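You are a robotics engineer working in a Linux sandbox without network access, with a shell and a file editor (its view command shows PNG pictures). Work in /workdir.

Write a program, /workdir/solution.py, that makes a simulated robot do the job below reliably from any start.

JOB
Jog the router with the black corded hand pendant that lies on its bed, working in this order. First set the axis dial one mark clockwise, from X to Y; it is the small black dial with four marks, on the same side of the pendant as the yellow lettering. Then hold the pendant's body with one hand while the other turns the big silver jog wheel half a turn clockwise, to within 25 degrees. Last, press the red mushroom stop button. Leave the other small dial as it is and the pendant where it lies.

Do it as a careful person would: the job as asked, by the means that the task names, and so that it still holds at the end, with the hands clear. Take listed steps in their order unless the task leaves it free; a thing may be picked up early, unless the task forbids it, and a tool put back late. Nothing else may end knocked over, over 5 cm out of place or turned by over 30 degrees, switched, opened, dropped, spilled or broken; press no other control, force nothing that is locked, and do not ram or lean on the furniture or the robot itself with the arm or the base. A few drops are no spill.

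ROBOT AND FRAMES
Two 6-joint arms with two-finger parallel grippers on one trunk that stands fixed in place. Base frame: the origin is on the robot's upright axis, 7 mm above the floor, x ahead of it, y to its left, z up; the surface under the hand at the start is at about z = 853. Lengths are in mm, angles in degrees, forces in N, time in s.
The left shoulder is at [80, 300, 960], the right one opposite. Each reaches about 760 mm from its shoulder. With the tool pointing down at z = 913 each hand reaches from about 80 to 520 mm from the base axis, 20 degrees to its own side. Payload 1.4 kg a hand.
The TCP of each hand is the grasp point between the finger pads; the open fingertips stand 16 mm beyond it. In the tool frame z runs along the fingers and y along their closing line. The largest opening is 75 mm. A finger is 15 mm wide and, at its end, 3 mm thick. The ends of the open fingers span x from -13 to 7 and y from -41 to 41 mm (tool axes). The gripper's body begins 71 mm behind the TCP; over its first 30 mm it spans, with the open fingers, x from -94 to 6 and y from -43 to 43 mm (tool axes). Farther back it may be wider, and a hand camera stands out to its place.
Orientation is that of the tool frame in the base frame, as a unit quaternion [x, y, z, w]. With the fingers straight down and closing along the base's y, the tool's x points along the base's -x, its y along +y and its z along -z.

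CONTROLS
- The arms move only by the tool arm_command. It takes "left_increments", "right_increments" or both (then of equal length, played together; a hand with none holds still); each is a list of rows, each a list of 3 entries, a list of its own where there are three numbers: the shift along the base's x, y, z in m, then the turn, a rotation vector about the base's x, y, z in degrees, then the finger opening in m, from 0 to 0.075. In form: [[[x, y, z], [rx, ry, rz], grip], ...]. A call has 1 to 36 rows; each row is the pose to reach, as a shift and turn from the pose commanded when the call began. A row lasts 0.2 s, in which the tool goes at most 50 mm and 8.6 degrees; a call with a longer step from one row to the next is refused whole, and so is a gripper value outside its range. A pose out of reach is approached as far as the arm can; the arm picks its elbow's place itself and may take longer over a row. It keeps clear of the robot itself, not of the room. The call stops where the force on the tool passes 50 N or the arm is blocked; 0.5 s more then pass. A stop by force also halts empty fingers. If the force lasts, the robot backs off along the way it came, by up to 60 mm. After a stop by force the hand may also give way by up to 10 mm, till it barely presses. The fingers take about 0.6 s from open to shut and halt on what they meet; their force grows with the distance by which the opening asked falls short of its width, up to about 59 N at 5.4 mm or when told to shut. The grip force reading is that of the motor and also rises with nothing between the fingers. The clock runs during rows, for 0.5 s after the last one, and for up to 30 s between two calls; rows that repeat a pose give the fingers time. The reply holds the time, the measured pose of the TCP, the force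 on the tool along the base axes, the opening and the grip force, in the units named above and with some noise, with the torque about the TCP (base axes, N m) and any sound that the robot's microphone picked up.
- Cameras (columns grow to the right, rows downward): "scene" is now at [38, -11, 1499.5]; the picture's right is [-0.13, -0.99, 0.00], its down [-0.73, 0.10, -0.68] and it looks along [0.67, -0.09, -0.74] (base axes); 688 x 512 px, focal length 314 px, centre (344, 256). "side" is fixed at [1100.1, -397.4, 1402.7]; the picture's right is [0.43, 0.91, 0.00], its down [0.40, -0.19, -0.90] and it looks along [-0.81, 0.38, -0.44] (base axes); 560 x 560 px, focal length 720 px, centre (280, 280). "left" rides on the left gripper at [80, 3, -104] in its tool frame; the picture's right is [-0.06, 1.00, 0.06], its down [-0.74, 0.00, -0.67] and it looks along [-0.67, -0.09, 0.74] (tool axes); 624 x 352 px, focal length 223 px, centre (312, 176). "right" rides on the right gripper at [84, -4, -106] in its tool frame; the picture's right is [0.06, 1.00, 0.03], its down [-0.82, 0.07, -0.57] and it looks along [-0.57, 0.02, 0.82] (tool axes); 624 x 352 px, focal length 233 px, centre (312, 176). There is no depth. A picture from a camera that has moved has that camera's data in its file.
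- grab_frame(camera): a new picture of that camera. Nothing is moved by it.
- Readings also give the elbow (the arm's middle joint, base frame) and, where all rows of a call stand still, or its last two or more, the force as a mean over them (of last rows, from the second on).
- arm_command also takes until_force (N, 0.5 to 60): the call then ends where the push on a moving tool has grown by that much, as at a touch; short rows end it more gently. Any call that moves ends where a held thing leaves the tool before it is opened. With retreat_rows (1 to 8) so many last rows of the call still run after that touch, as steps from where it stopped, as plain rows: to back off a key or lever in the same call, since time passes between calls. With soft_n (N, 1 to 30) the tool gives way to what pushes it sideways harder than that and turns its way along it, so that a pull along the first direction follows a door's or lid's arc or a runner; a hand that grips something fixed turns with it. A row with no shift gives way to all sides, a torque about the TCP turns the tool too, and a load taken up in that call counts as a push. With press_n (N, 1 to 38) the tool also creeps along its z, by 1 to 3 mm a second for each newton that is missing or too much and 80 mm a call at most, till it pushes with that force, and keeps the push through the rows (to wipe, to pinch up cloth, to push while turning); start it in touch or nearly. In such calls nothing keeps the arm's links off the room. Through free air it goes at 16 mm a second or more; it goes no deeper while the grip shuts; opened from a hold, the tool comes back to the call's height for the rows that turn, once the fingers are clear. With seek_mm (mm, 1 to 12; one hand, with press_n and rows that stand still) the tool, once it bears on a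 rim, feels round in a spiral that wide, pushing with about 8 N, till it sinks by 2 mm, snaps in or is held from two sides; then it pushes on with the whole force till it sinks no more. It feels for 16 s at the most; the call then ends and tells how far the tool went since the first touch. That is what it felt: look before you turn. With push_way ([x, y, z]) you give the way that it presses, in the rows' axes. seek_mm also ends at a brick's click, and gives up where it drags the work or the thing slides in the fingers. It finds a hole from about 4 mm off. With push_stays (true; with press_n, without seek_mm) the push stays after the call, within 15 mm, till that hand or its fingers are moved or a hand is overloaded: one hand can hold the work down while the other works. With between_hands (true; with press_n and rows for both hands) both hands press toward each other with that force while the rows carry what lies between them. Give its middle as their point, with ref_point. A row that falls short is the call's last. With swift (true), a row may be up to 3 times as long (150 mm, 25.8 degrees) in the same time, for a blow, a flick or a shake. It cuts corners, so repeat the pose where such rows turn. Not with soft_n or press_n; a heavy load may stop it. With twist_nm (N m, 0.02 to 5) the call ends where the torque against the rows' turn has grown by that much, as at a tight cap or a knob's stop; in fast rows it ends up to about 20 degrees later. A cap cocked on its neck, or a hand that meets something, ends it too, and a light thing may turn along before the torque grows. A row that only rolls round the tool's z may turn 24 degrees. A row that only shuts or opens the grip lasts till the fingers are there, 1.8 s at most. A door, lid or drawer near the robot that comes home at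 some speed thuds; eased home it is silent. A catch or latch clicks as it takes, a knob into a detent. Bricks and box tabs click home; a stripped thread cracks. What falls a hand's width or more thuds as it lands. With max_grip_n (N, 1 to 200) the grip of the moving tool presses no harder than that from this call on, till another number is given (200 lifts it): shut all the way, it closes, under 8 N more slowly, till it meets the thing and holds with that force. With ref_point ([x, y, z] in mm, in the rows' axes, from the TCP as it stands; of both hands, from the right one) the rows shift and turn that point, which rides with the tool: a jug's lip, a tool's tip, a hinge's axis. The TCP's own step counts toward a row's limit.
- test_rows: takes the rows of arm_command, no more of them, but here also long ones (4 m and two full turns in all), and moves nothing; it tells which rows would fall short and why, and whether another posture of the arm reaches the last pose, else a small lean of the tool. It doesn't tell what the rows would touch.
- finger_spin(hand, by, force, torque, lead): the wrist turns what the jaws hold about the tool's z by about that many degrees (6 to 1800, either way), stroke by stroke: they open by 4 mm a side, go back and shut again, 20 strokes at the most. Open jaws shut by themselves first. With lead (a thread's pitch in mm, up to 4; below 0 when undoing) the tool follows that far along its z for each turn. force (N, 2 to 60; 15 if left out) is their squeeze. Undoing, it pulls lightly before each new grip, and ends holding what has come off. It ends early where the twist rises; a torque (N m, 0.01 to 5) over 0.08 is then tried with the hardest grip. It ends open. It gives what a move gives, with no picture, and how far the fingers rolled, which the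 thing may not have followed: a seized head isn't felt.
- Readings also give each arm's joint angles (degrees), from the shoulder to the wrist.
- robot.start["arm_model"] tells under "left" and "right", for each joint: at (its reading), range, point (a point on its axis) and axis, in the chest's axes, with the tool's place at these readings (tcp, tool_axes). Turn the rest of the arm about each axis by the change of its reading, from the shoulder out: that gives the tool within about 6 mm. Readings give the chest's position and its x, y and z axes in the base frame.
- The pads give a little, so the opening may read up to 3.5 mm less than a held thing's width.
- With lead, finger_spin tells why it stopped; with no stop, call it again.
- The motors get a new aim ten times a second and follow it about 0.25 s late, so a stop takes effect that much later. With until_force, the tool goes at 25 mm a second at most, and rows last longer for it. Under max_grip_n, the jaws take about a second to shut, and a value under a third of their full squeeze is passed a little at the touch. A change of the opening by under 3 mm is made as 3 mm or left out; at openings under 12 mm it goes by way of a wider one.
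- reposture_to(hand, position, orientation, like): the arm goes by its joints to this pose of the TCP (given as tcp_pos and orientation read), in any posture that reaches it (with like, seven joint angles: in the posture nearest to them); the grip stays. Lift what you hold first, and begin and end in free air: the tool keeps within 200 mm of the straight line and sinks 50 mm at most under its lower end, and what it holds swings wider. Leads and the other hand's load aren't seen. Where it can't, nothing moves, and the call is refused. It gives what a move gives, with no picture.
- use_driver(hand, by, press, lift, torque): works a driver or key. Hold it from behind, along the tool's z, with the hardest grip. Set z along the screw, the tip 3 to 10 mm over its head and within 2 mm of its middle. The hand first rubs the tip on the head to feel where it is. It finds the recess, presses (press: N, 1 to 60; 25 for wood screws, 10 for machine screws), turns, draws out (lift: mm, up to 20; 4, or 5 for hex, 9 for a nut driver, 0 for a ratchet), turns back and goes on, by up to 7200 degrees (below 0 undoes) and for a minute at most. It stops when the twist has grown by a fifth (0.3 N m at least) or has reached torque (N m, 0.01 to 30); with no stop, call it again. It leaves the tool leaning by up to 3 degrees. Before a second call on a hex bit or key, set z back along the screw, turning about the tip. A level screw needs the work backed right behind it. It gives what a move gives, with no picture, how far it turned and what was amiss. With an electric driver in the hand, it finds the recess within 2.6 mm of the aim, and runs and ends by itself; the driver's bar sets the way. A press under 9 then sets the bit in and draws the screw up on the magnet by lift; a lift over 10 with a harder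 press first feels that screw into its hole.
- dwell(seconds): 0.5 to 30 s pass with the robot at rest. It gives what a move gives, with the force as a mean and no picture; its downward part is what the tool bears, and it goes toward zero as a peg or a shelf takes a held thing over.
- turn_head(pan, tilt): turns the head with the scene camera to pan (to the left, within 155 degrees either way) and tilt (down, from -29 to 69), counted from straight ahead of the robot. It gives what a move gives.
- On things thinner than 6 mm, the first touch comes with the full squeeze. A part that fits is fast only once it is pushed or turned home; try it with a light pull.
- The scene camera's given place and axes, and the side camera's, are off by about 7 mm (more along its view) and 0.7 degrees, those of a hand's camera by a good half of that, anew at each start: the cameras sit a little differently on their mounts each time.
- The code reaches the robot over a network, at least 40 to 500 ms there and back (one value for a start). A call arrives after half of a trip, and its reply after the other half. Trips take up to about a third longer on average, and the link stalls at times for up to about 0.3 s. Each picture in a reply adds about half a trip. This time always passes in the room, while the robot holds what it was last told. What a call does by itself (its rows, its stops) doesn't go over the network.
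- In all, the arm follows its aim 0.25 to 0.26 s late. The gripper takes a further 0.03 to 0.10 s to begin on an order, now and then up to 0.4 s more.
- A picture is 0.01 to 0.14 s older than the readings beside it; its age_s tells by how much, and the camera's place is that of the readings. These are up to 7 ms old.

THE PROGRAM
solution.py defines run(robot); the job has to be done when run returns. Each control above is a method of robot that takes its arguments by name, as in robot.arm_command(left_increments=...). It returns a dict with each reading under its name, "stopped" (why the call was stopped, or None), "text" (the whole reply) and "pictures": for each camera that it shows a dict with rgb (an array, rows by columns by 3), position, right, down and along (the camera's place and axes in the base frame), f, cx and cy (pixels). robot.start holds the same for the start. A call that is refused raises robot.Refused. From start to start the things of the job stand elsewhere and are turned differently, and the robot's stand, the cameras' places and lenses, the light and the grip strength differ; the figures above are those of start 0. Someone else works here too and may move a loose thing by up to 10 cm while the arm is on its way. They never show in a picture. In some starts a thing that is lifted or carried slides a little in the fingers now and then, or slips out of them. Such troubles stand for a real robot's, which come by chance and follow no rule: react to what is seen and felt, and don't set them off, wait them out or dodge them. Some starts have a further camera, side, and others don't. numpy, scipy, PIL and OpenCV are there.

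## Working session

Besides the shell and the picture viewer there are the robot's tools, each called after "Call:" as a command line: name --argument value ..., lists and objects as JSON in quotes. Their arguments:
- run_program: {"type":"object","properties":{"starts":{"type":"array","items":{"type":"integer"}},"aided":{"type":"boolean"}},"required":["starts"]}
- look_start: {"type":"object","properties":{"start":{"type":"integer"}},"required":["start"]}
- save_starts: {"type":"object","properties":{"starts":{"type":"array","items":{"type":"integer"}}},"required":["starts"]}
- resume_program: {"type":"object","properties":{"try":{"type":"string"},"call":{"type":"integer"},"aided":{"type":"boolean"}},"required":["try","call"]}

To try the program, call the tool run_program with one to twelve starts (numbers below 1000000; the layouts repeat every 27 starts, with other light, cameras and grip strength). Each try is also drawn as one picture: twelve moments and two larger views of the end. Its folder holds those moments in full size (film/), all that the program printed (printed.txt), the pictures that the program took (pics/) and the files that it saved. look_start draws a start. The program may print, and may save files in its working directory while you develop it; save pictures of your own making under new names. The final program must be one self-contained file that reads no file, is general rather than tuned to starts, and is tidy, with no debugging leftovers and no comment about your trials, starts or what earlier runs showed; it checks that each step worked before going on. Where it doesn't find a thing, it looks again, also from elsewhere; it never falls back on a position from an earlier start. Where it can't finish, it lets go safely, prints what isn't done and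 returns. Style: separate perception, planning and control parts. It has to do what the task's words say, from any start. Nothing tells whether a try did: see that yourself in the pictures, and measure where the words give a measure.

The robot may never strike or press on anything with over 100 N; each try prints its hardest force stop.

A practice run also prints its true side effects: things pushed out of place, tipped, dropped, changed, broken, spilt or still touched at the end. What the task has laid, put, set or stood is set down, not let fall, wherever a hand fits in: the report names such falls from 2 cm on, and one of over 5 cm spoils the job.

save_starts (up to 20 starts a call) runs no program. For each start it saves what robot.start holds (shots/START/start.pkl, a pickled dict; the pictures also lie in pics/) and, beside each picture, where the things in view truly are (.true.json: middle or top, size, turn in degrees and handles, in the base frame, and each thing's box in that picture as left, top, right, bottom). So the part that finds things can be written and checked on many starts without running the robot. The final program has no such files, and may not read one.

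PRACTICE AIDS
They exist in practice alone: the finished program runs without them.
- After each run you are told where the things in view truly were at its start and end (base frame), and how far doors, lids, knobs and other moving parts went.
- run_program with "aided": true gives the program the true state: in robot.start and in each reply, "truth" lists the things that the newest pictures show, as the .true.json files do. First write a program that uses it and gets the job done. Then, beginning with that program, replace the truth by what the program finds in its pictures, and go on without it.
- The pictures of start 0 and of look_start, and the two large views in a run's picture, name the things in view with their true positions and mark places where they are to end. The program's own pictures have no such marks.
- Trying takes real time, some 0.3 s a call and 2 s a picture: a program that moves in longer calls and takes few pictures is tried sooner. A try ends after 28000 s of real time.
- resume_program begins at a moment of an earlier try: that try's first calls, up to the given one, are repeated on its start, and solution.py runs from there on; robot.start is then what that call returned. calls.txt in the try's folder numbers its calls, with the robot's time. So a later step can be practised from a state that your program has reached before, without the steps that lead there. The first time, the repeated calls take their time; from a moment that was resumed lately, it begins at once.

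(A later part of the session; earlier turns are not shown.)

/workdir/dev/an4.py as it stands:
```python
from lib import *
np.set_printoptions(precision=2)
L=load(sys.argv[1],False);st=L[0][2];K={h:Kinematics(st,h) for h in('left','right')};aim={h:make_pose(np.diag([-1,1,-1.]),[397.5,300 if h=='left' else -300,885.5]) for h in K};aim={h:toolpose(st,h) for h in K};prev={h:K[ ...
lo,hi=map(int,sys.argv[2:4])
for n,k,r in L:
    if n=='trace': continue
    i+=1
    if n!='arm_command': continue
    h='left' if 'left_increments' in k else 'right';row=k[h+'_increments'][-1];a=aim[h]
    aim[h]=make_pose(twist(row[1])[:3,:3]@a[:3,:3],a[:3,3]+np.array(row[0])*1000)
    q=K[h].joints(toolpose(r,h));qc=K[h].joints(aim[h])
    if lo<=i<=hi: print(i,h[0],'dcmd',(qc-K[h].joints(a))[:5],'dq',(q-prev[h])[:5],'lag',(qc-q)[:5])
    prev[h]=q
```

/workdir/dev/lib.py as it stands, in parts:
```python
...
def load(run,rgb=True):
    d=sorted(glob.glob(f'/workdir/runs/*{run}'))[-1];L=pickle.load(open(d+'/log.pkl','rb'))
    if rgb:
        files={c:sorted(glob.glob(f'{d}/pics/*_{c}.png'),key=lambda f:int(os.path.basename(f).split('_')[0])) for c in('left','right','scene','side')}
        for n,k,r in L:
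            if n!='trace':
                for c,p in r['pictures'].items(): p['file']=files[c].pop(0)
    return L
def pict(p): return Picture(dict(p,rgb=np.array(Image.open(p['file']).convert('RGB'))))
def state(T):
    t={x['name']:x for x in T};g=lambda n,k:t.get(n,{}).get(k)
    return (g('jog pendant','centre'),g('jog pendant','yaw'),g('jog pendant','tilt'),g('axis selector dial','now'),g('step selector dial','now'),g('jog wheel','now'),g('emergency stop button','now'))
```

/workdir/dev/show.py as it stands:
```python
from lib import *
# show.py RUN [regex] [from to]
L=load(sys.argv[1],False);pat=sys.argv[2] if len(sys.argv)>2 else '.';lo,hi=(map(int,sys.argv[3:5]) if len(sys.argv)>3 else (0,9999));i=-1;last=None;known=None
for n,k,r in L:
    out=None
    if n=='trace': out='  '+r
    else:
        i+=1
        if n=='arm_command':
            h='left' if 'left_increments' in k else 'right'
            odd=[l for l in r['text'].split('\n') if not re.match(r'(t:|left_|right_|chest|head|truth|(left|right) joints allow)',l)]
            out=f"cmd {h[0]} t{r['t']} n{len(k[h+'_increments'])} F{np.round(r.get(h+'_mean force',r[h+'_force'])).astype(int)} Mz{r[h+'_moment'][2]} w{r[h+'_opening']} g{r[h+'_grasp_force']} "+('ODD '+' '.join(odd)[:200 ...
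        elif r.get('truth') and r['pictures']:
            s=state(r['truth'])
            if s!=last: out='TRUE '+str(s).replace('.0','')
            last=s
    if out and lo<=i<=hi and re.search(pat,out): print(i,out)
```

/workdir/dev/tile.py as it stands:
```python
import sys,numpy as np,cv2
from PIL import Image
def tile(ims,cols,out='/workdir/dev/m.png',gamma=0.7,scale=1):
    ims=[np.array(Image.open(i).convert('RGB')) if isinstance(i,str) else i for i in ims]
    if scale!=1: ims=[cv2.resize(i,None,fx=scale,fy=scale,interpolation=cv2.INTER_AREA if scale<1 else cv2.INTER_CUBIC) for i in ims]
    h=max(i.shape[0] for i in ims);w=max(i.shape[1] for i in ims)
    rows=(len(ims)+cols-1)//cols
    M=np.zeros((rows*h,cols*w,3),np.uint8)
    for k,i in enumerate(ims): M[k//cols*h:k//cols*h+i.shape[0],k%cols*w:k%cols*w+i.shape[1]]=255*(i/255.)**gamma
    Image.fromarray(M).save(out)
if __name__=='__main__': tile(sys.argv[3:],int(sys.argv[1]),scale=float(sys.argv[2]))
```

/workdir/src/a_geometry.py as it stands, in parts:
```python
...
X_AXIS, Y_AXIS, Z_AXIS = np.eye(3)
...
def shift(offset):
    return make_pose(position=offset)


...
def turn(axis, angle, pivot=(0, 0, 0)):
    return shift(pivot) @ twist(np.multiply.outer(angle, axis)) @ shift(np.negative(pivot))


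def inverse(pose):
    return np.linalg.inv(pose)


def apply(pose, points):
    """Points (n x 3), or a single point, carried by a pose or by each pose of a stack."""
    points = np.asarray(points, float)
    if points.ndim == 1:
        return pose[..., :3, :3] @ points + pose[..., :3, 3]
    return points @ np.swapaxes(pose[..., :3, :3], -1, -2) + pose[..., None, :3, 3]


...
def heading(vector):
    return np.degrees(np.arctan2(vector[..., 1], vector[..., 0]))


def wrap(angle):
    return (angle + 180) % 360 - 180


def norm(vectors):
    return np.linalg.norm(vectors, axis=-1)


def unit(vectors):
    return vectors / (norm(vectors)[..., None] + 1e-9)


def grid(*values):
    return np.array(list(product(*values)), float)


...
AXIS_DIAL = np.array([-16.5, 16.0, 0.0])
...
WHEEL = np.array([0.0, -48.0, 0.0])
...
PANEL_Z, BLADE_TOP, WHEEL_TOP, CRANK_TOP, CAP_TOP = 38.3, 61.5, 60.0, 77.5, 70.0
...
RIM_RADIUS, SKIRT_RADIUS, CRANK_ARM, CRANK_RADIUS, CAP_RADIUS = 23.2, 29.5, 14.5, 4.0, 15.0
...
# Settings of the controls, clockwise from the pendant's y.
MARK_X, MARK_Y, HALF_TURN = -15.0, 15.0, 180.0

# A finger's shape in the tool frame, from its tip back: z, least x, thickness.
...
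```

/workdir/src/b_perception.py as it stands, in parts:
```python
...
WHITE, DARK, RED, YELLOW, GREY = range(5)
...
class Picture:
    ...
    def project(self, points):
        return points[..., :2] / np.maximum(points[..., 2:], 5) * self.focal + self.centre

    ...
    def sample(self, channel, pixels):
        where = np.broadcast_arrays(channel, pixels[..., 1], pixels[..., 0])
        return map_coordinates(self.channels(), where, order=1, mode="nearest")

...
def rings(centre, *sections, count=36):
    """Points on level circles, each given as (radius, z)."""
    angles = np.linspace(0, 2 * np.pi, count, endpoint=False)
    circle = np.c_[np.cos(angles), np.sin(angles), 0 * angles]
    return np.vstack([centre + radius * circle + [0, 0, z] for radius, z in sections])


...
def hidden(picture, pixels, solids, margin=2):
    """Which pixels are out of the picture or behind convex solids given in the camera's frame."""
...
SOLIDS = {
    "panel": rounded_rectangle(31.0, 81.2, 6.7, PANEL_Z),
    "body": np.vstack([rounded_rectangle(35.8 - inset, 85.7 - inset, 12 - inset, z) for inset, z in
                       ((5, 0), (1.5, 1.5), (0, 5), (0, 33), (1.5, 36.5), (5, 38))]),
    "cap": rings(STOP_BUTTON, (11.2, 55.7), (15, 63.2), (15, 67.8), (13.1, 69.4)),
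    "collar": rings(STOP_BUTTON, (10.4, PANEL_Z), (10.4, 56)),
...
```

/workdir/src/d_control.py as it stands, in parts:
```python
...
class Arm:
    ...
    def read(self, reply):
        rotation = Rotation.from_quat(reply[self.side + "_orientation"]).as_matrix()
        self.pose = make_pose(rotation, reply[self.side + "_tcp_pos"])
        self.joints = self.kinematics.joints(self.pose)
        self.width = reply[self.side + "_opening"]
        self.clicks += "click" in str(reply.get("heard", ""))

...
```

View /workdir/dev/m.png

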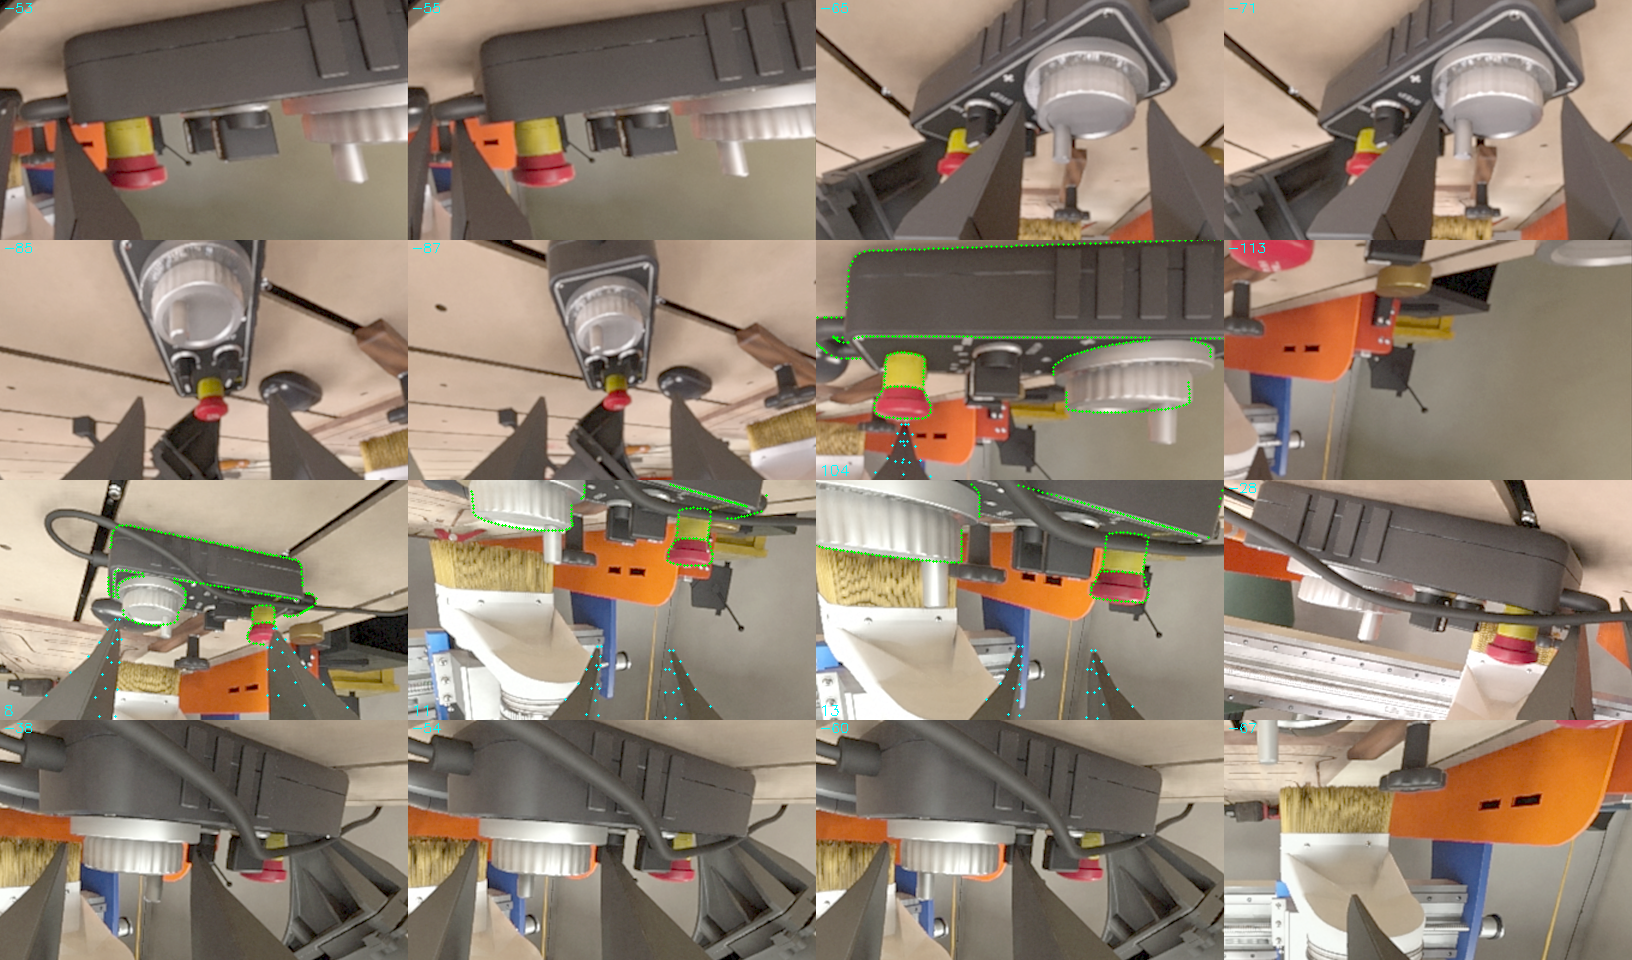

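```bash
cd /workdir/dev && python3 an4.py 007_start0 48 54; python3 an4.py 007_start0 66 70;python3 an4.py 007_start0 103 111; python3 show.py 007_start0 'look|home' 92 104;  python3 show.py 007_start0 'look' 56 86; ls ../runs/007_start0/film
```

```text
48 r dcmd [-0.12  2.23 -0.11 -0.27 -0.  ] dq [-0.05  2.26 -0.18  0.02  0.12] lag [-0.12  1.19 -0.49  0.13 -0.19]
50 r dcmd [-0.19  0.03  0.   -0.51 -0.  ] dq [-0.15  0.16 -0.22  0.02 -0.13] lag [-0.16  1.06 -0.26 -0.4  -0.06]
52 r dcmd [-0.2   0.03 -0.   -0.46 -0.  ] dq [ 0.    0.1  -0.21 -0.4   0.06] lag [-0.36  0.99 -0.05 -0.45 -0.12]
54 r dcmd [0. 0. 0. 0. 0.] dq [-0.19  0.1   0.11 -0.97 -0.98] lag [-0.16  0.88 -0.17  0.52  0.85]
66 l dcmd [0. 0. 0. 0. 0.] dq [ 0.14  0.36 -0.17  0.23  0.26] lag [ 0.2   0.56 -0.25  0.2   0.03]
67 l dcmd [ 4.76 -0.65  1.83 -2.28 28.18] dq [ 4.78 -0.95  1.88 -2.04 28.12] lag [ 0.18  0.87 -0.3  -0.04  0.09]
68 l dcmd [0. 0. 0. 0. 0.] dq [-0.02 -0.09  0.2  -0.53 -0.01] lag [ 0.2   0.96 -0.5   0.49  0.11]
69 l dcmd [ -5.09  -0.2   -0.18   0.95 -29.21] dq [ -4.71   0.17  -0.44   1.23 -28.84] lag [-0.18  0.6  -0.23  0.2  -0.26]
70 l dcmd [-0.41 -1.52 -0.   -0.19 -0.  ] dq [-0.44 -0.02 -0.34  0.36 -0.26] lag [-0.15 -0.91  0.1  -0.35 -0.01]
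103 r dcmd [-0.15  0.61 -0.01  0.22 -0.  ] dq [-0.06  0.72 -0.22  0.19 -0.09] lag [-0.13  0.95 -0.51  0.64  0.15]
105 r dcmd [ 0.08  0.96  1.3   0.49 -0.22] dq [ 0.08  0.23  0.36 -0.74  0.08] lag [-0.13  1.67  0.43  1.87 -0.15]
106 r dcmd [ 0.08  1.67  1.27 -0.    0.22] dq [ 0.02  0.7   0.35 -2.49  0.05] lag [-0.07  2.64  1.36  4.36  0.03]
107 r dcmd [ 0.02  2.64  1.6  -1.44  0.22] dq [ 0.    0.9   1.37 -4.44  0.02] lag [-0.05  4.38  1.59  7.36  0.23]
108 r dcmd [-0.    3.39  2.97 -3.02  0.22] dq [ 0.05  1.56  1.51 -6.13  0.01] lag [-0.1   6.21  3.05 10.48  0.43]
109 r dcmd [ 0.05  4.65  3.48 -4.26  0.21] dq [ 0.03  2.4   1.78 -9.53  0.01] lag [-0.08  8.46  4.74 15.74  0.63]
110 r dcmd [0. 0. 0. 0. 0.] dq [-0.01  0.03 -0.03  0.   -0.  ] lag [-0.08  8.43  4.77 15.74  0.64]
111 r dcmd [  0.02 -17.33  -4.33 -14.26  -0.82] dq [-0.05 -7.77  0.7   1.32 -0.18] lag [-0.   -1.13 -0.25  0.17 -0.01]
94   look right fine 79.3 192 0.7 [-5.1 2.8 -6.5] [-0.4 -2.9 0.1]
96   look right fine 74.1 248 0.4 [-0.1 -0.7 2.6] [0.6 -0.3 -1.0]
98   look right close 73.2 241 0.3 [1.0 -0.9 0.1] [0.2 -0.0 -0.1]
98   home right [0.4 -1.4 -2.2] -1.6
100   look right close 75.7 260 0.3 [0.4 -1.4 0.2] [-0.0 0.1 -0.2]
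100   home right [0.4 -1.5 -0.7] -1.5
102   look right close 71.8 264 0.4 [0.4 -1.2 0.2] [0.2 0.6 -0.7]
102   home right [0.1 -1.7 0.9] -1.5
104   look right close 73.5 279 0.3 [0.6 -0.5 -0.1] [0.1 -0.1 -0.1]
104   home right [0.4 -1.9 -0.6] -1.9
57   look left fine 87.1 185 0.8 [10.4 10.7 2.2] [-0.1 1.4 -3.3]
59   look left fine 81.9 223 0.4 [1.5 3.8 -3.3] [0.0 0.4 -0.2]
61   look left close 78.1 228 0.4 [-1.0 1.1 -0.6] [-0.2 0.0 0.2]
63   look left close 75.3 221 0.4 [0.4 -0.1 -0.2] [-0.0 -0.1 0.0]
65   look left close 76.7 220 0.3 [-0.8 0.8 -0.6] [0.0 0.4 -0.0]
71   look left close 80.1 222 0.3 [-0.6 -2.4 1.3] [0.2 -0.0 -0.3]
73   look left close 75.1 217 0.3 [-0.6 -0.2 0.2] [-0.2 -0.1 -0.0]
79   look left close 80.6 226 0.4 [0.6 0.3 -0.6] [0.3 0.1 -0.2]
85   look left fine 68.6 141 0.6 [-0.6 1.7 4.7] [-1.3 -0.4 -0.4]
00_0s.png
01_19s.png
02_29s.png
03_49s.png
04_61s.png
05_79s.png
06_90s.png
07_112s.png
08_127s.png
09_149s.png
10_166s.png
11_186s.png
```

```bash
cd /workdir/dev && cat >> lib.py <<'E'
def looks(pattern):
    """accepted-or-not looks with truth: dicts run,i,p,fit,solids,support,count,dial,wheel,stop,kind"""
    out=[]
    for d in sorted(x for p in pattern.split(',') for x in glob.glob(f'/workdir/runs/{p}')):
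        if not os.path.exists(d+'/log.pkl'): continue
        L=load(os.path.basename(d));i=-1;cur=[-15,0,0];last={};w={}
        for n,k,r in L:
            if n=='trace':
                if 'fit' in k:
                    t=r.split();last[i]=dict(k,run=os.path.basename(d),i=i,p=p,kind=t[2],side=t[1],support=float(t[3]),count=int(t[4]),doubt=float(t[5]),dial=cur[0],wheel=cur[1],stop=cur[2],seen=seen,eye=inverse(k['fit'])[:3,3],reply=reply)
            else:
                i+=1
                if n=='arm_command': reply=r
                if r['pictures']:
                    p=list(r['pictures'].values())[0];s=state(r.get('truth',[]));s=(s[3],s[5],s[6]);seen=[x is not None for x in s];cur=[c if x is None else x for c,x in zip(cur,s)]
        out+=last.values()
    return out
def elev(l,c): v=l['eye']-c;return np.degrees(np.arctan2(v[2],norm(v[:2])))
def billboard(l,c,half=32,n=130,label=''):
    pic=pict(l['p']);v=unit(l['eye']-c);u=unit(np.cross(Z_AXIS,v));w=np.cross(v,u);a=np.linspace(-half,half,n)
    q=pic.project(apply(l['fit'],(c+a[None,:,None]*u-a[:,None,None]*w).reshape(-1,3))).reshape(n,n,2).astype(np.float32)
    im=cv2.remap(pic.rgb.astype(np.uint8),q,None,cv2.INTER_CUBIC);cv2.putText(im,label,(2,n-3),0,.35,(0,255,0),1);return im
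E
cat > t2.py <<'E'
from lib import *
D=[l for l in looks('00[67]*') if l['support']>60 and l['count']>90];print(len(D))
c=WHEEL+[0,0,62];S=sorted([l for l in D if l['kind']!='close'],key=lambda l:-elev(l,c))[:72:2]
ims=[billboard(l,c,label=f"{elev(l,c):.0f} {norm(l['eye']-c):.0f}") for l in S]
c=AXIS_DIAL+[0,0,54];S=sorted([l for l in D if l['kind']!='close'],key=lambda l:-elev(l,c))[:36]
ims+=[billboard(l,c,20,label=f"{elev(l,c):.0f} {norm(l['eye']-c):.0f} {l['dial']:.0f}") for l in S]
tile(ims,12,gamma=.85)
E
python3 t2.py
```

```text
152
```

View /workdir/dev/m.png

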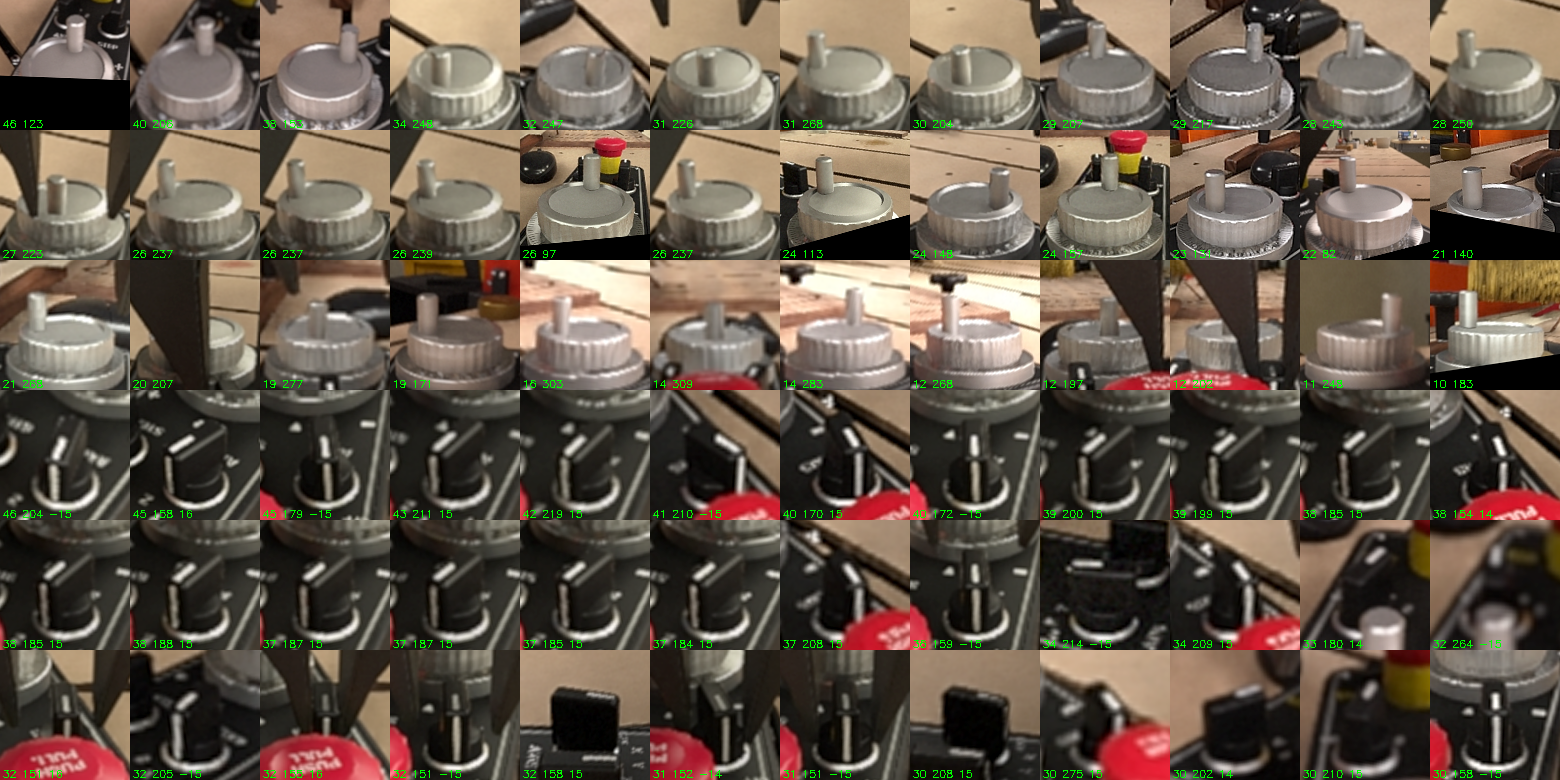

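```bash
cd /workdir && cat >> src/b_perception.py <<'E'


def jitter(reach):
    """Small shifts in the picture, which make up for the error of a fitted pose."""
    return grid(*[np.linspace(-reach, reach, 3)] * 2)


def crank_scores(picture, pose, foreground):
    """For each of WHEEL_SETTINGS, how clearly the picture shows the crank pin's outline there."""
    eye = inverse(pose)[:3, 3]
    feet = apply(turn(Z_AXIS, -WHEEL_SETTINGS, WHEEL), WHEEL + CRANK_ARM * Y_AXIS)
    frames = pose @ shift(feet) @ turn(Z_AXIS, heading(eye - feet))
    arc = rings(0, (CRANK_RADIUS, 0), count=18)[[-2, -1, 0, 1, 2]]
    far = -1 if eye[2] > CRANK_TOP else 1
    strokes = [np.linspace((0, y, z), (0, y, z + 6), 5) for y in (-CRANK_RADIUS, CRANK_RADIUS) for z in (62, 70)]
    strokes += [far * arc + (CRANK_TOP - 0.5) * Z_AXIS, arc + WHEEL_TOP * Z_AXIS]
    pixels = picture.project(apply(frames, np.vstack(strokes))).reshape(len(feet), len(strokes), -1, 2)
    if hidden(picture, pixels.reshape(-1, 2), foreground, 0).mean() > 0.1:
        return None
    normals = unit(np.gradient(pixels, axis=2)[..., ::-1] * [1, -1])
    pixels = pixels + jitter(0.8)[:, None, None, None]
    steps = [picture.sample(channel, pixels + normals) - picture.sample(channel, pixels - normals)
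             for channel in (WHITE, GREY)]
    strength = np.hypot(steps[0].mean(-1), 1.5 * steps[1].mean(-1))
    return np.log1p(np.minimum(strength, 40) / 4).sum(-1).max(0)


def pointer_scores(picture, pose, foreground):
    """For each of DIAL_MARKS, how clearly the picture shows the axis dial's white line there."""
    frames = pose @ shift(AXIS_DIAL) @ turn(Z_AXIS, -DIAL_MARKS)
    scores = 0
    for ends, facing in ((((0, 2, BLADE_TOP), (0, 8.5, BLADE_TOP)), Z_AXIS), (((0, 9.6, 48), (0, 9.6, 58)), Y_AXIS)):
        pixels = picture.project(apply(frames, np.linspace(*ends, 6)))
        across = 1.5 * unit(pixels[:, -1:] - pixels[:, :1])[..., ::-1] * [1, -1]
        covered = hidden(picture, pixels.reshape(-1, 2), foreground, 0).reshape(pixels.shape[:2]).any(1)
        pixels = pixels + jitter(0.6)[:, None, None]
        before, middle, after = (picture.sample(WHITE, pixels + side * across) for side in (-1, 0, 1))
        ridge = np.sqrt(np.maximum(middle - np.maximum(before, after), 0)).mean(-1).max(0)
        scores = scores + ridge * (unit(inverse(frames)[:, :3, 3] - ends[1]) @ facing > 0.2) * ~covered
    return scores
E
python3 - <<'E'
s=open('/workdir/src/a_geometry.py').read()
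s=s.replace("MARK_X, MARK_Y, HALF_TURN = -15.0, 15.0, 180.0\n","DIAL_MARKS = np.array([-45.0, -15.0, 15.0, 45.0])\nMARK_X, MARK_Y = DIAL_MARKS[1:3]\nWHEEL_SETTINGS, HALF_TURN = np.arange(0.0, 360.0, 2.0), 180.0\n")
open('/workdir/src/a_geometry.py','w').write(s)
E
cd dev; cat > t3.py <<'E'
from lib import *
D=[l for l in looks(sys.argv[1]) if l['support']>55 and l['count']>80];print(len(D));W=[];Q=[]
for l in D:
    pic=pict(l['p']);fg=l['solids'][:5]
    c=WHEEL+[0,0,68]
    if l['seen'][1]:
        s=crank_scores(pic,l['fit'],fg+([apply(l['fit'],SOLIDS['cap'])] if l['eye'][1]>60 else []))
        if s is not None:
            a=WHEEL_SETTINGS[s.argmax()];W.append((elev(l,c),norm(l['eye']-c),wrap(a-l['wheel']),s.max(),s.max()-s[abs(wrap(WHEEL_SETTINGS-a))>20].max(),l['run'],l['i']))
    c=AXIS_DIAL+[0,0,61]
    if l['seen'][0] and abs(abs(l['dial'])-15)<3:
        s=pointer_scores(pic,l['fit'],fg);o=np.sort(s);Q.append((elev(l,c),norm(l['eye']-c),DIAL_MARKS[s.argmax()]-l['dial'],o[-1],o[-1]-o[-2],l['run'],l['i']))
for name,R in(('wheel',W),('dial',Q)):
    a=np.array([r[:5] for r in R])
    for lo,hi in((-30,0),(0,10),(10,20),(20,30),(30,90)):
      for dl,dh in((0,190),(190,400)):
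        m=(a[:,0]>=lo)&(a[:,0]<hi)&(a[:,1]>=dl)&(a[:,1]<dh)
        if m.any(): b=a[m];ok=abs(b[:,2])<12;print(name,lo,dl,'n',m.sum(),'ok',ok.sum(),'sd %.1f'%b[ok,2].std(),'margin ok',np.percentile(b[ok,4],[10,50]) if ok.any() else '','score ok',np.percentile(b[ok,3],[10,50]) if ok.any() else '','bad',[(round(x[2]),round(x[3],1).item(),round(x[4],1).item()) for x in b[~ok][np.argsort(-b[~ok,4])[:3]]])
pickle.dump((W,Q),open('WQ.pkl','wb'))
E
python3 t3.py '00[67]*' 2>&1 | grep -v Warn
```

```text
  ret = _var(a, axis=axis, dtype=dtype, out=out, ddof=ddof,
  arrmean = um.true_divide(arrmean, div, out=arrmean,
  ret = ret.dtype.type(ret / rcount)
175
wheel -30 0 n 20 ok 12 sd 4.3 margin ok [0.3 1.1] score ok [ 9.3 11.3] bad [(144, 12.4, 1.6), (-128, 12.4, 1.4), (-165, 11.4, 1.3)]
wheel -30 190 n 5 ok 5 sd 3.8 margin ok [0.4 0.9] score ok [13.6 13.9] bad []
wheel 0 0 n 22 ok 15 sd 3.5 margin ok [0.5 1.4] score ok [11.8 13.3] bad [(-12, 12.0, 1.6), (168, 8.7, 1.4), (22, 14.3, 1.0)]
wheel 0 190 n 8 ok 4 sd 2.7 margin ok [0.2 1. ] score ok [13.2 13.9] bad [(129, 13.7, 0.4), (-66, 10.7, 0.1), (-82, 14.4, 0.1)]
wheel 10 0 n 14 ok 14 sd 4.4 margin ok [0.4 1.1] score ok [10.7 12.4] bad []
wheel 10 190 n 11 ok 9 sd 5.2 margin ok [0.1 0.3] score ok [11.9 12.8] bad [(-14, 12.8, 0.9), (16, 13.6, 0.4)]
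wheel 20 0 n 16 ok 14 sd 4.0 margin ok [2.  2.4] score ok [10.7 11.9] bad [(-15, 10.6, 1.3), (-17, 11.0, 1.0)]
wheel 20 190 n 22 ok 20 sd 5.2 margin ok [0.9 2.3] score ok [11.7 12.8] bad [(-18, 12.4, 0.1), (136, 10.9, 0.1)]
wheel 30 0 n 4 ok 4 sd 3.3 margin ok [1.  3.4] score ok [10.4 11.6] bad []
wheel 30 190 n 9 ok 7 sd 4.5 margin ok [1.5 1.7] score ok [12.3 12.6] bad [(-12, 11.5, 1.0), (-118, 11.7, 0.0)]
dial -30 0 n 23 ok 4 sd 0.0 margin ok [3.5 4.2] score ok [3.6 4.5] bad [(-30, 1.0, 0.8), (31, 0.4, 0.4), (31, 0.3, 0.3)]
dial -30 190 n 9 ok 3 sd 0.0 margin ok [2.3 2.7] score ok [3.8 4.6] bad [(-60, 0.0, 0.0), (-60, 0.0, 0.0), (-60, 0.0, 0.0)]
dial 0 0 n 23 ok 9 sd 0.4 margin ok [2.1 2.7] score ok [3.9 4.3] bad [(30, 3.8, 3.6), (31, 0.4, 0.4), (31, 0.4, 0.4)]
dial 0 190 n 5 ok 0 sd nan margin ok  score ok  bad [(-60, 0.0, 0.0), (-60, 0.0, 0.0), (-60, 0.0, 0.0)]
dial 10 0 n 43 ok 26 sd 0.4 margin ok [0.2 3.7] score ok [0.7 4.3] bad [(30, 3.9, 3.9), (30, 3.1, 3.1), (30, 3.0, 3.0)]
dial 10 190 n 13 ok 9 sd 0.4 margin ok [3.7 7.4] score ok [6.6 8.5] bad [(31, 5.9, 0.7), (30, 1.4, 0.5), (31, 0.3, 0.3)]
dial 20 0 n 17 ok 14 sd 0.4 margin ok [ 4.6 10.9] score ok [ 5.8 12.1] bad [(-60, 1.2, 1.2), (-60, 0.0, 0.0), (-60, 0.0, 0.0)]
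dial 20 190 n 13 ok 10 sd 0.2 margin ok [1.8 3.7] score ok [3.8 6.7] bad [(30, 3.3, 0.5), (-30, 0.8, 0.2), (-59, 0.3, 0.1)]
dial 30 0 n 14 ok 14 sd 0.3 margin ok [ 6.1 11.1] score ok [ 7.3 13. ] bad []
dial 30 190 n 12 ok 12 sd 0.0 margin ok [ 6.5 12.8] score ok [ 8.6 14.5] bad []
```

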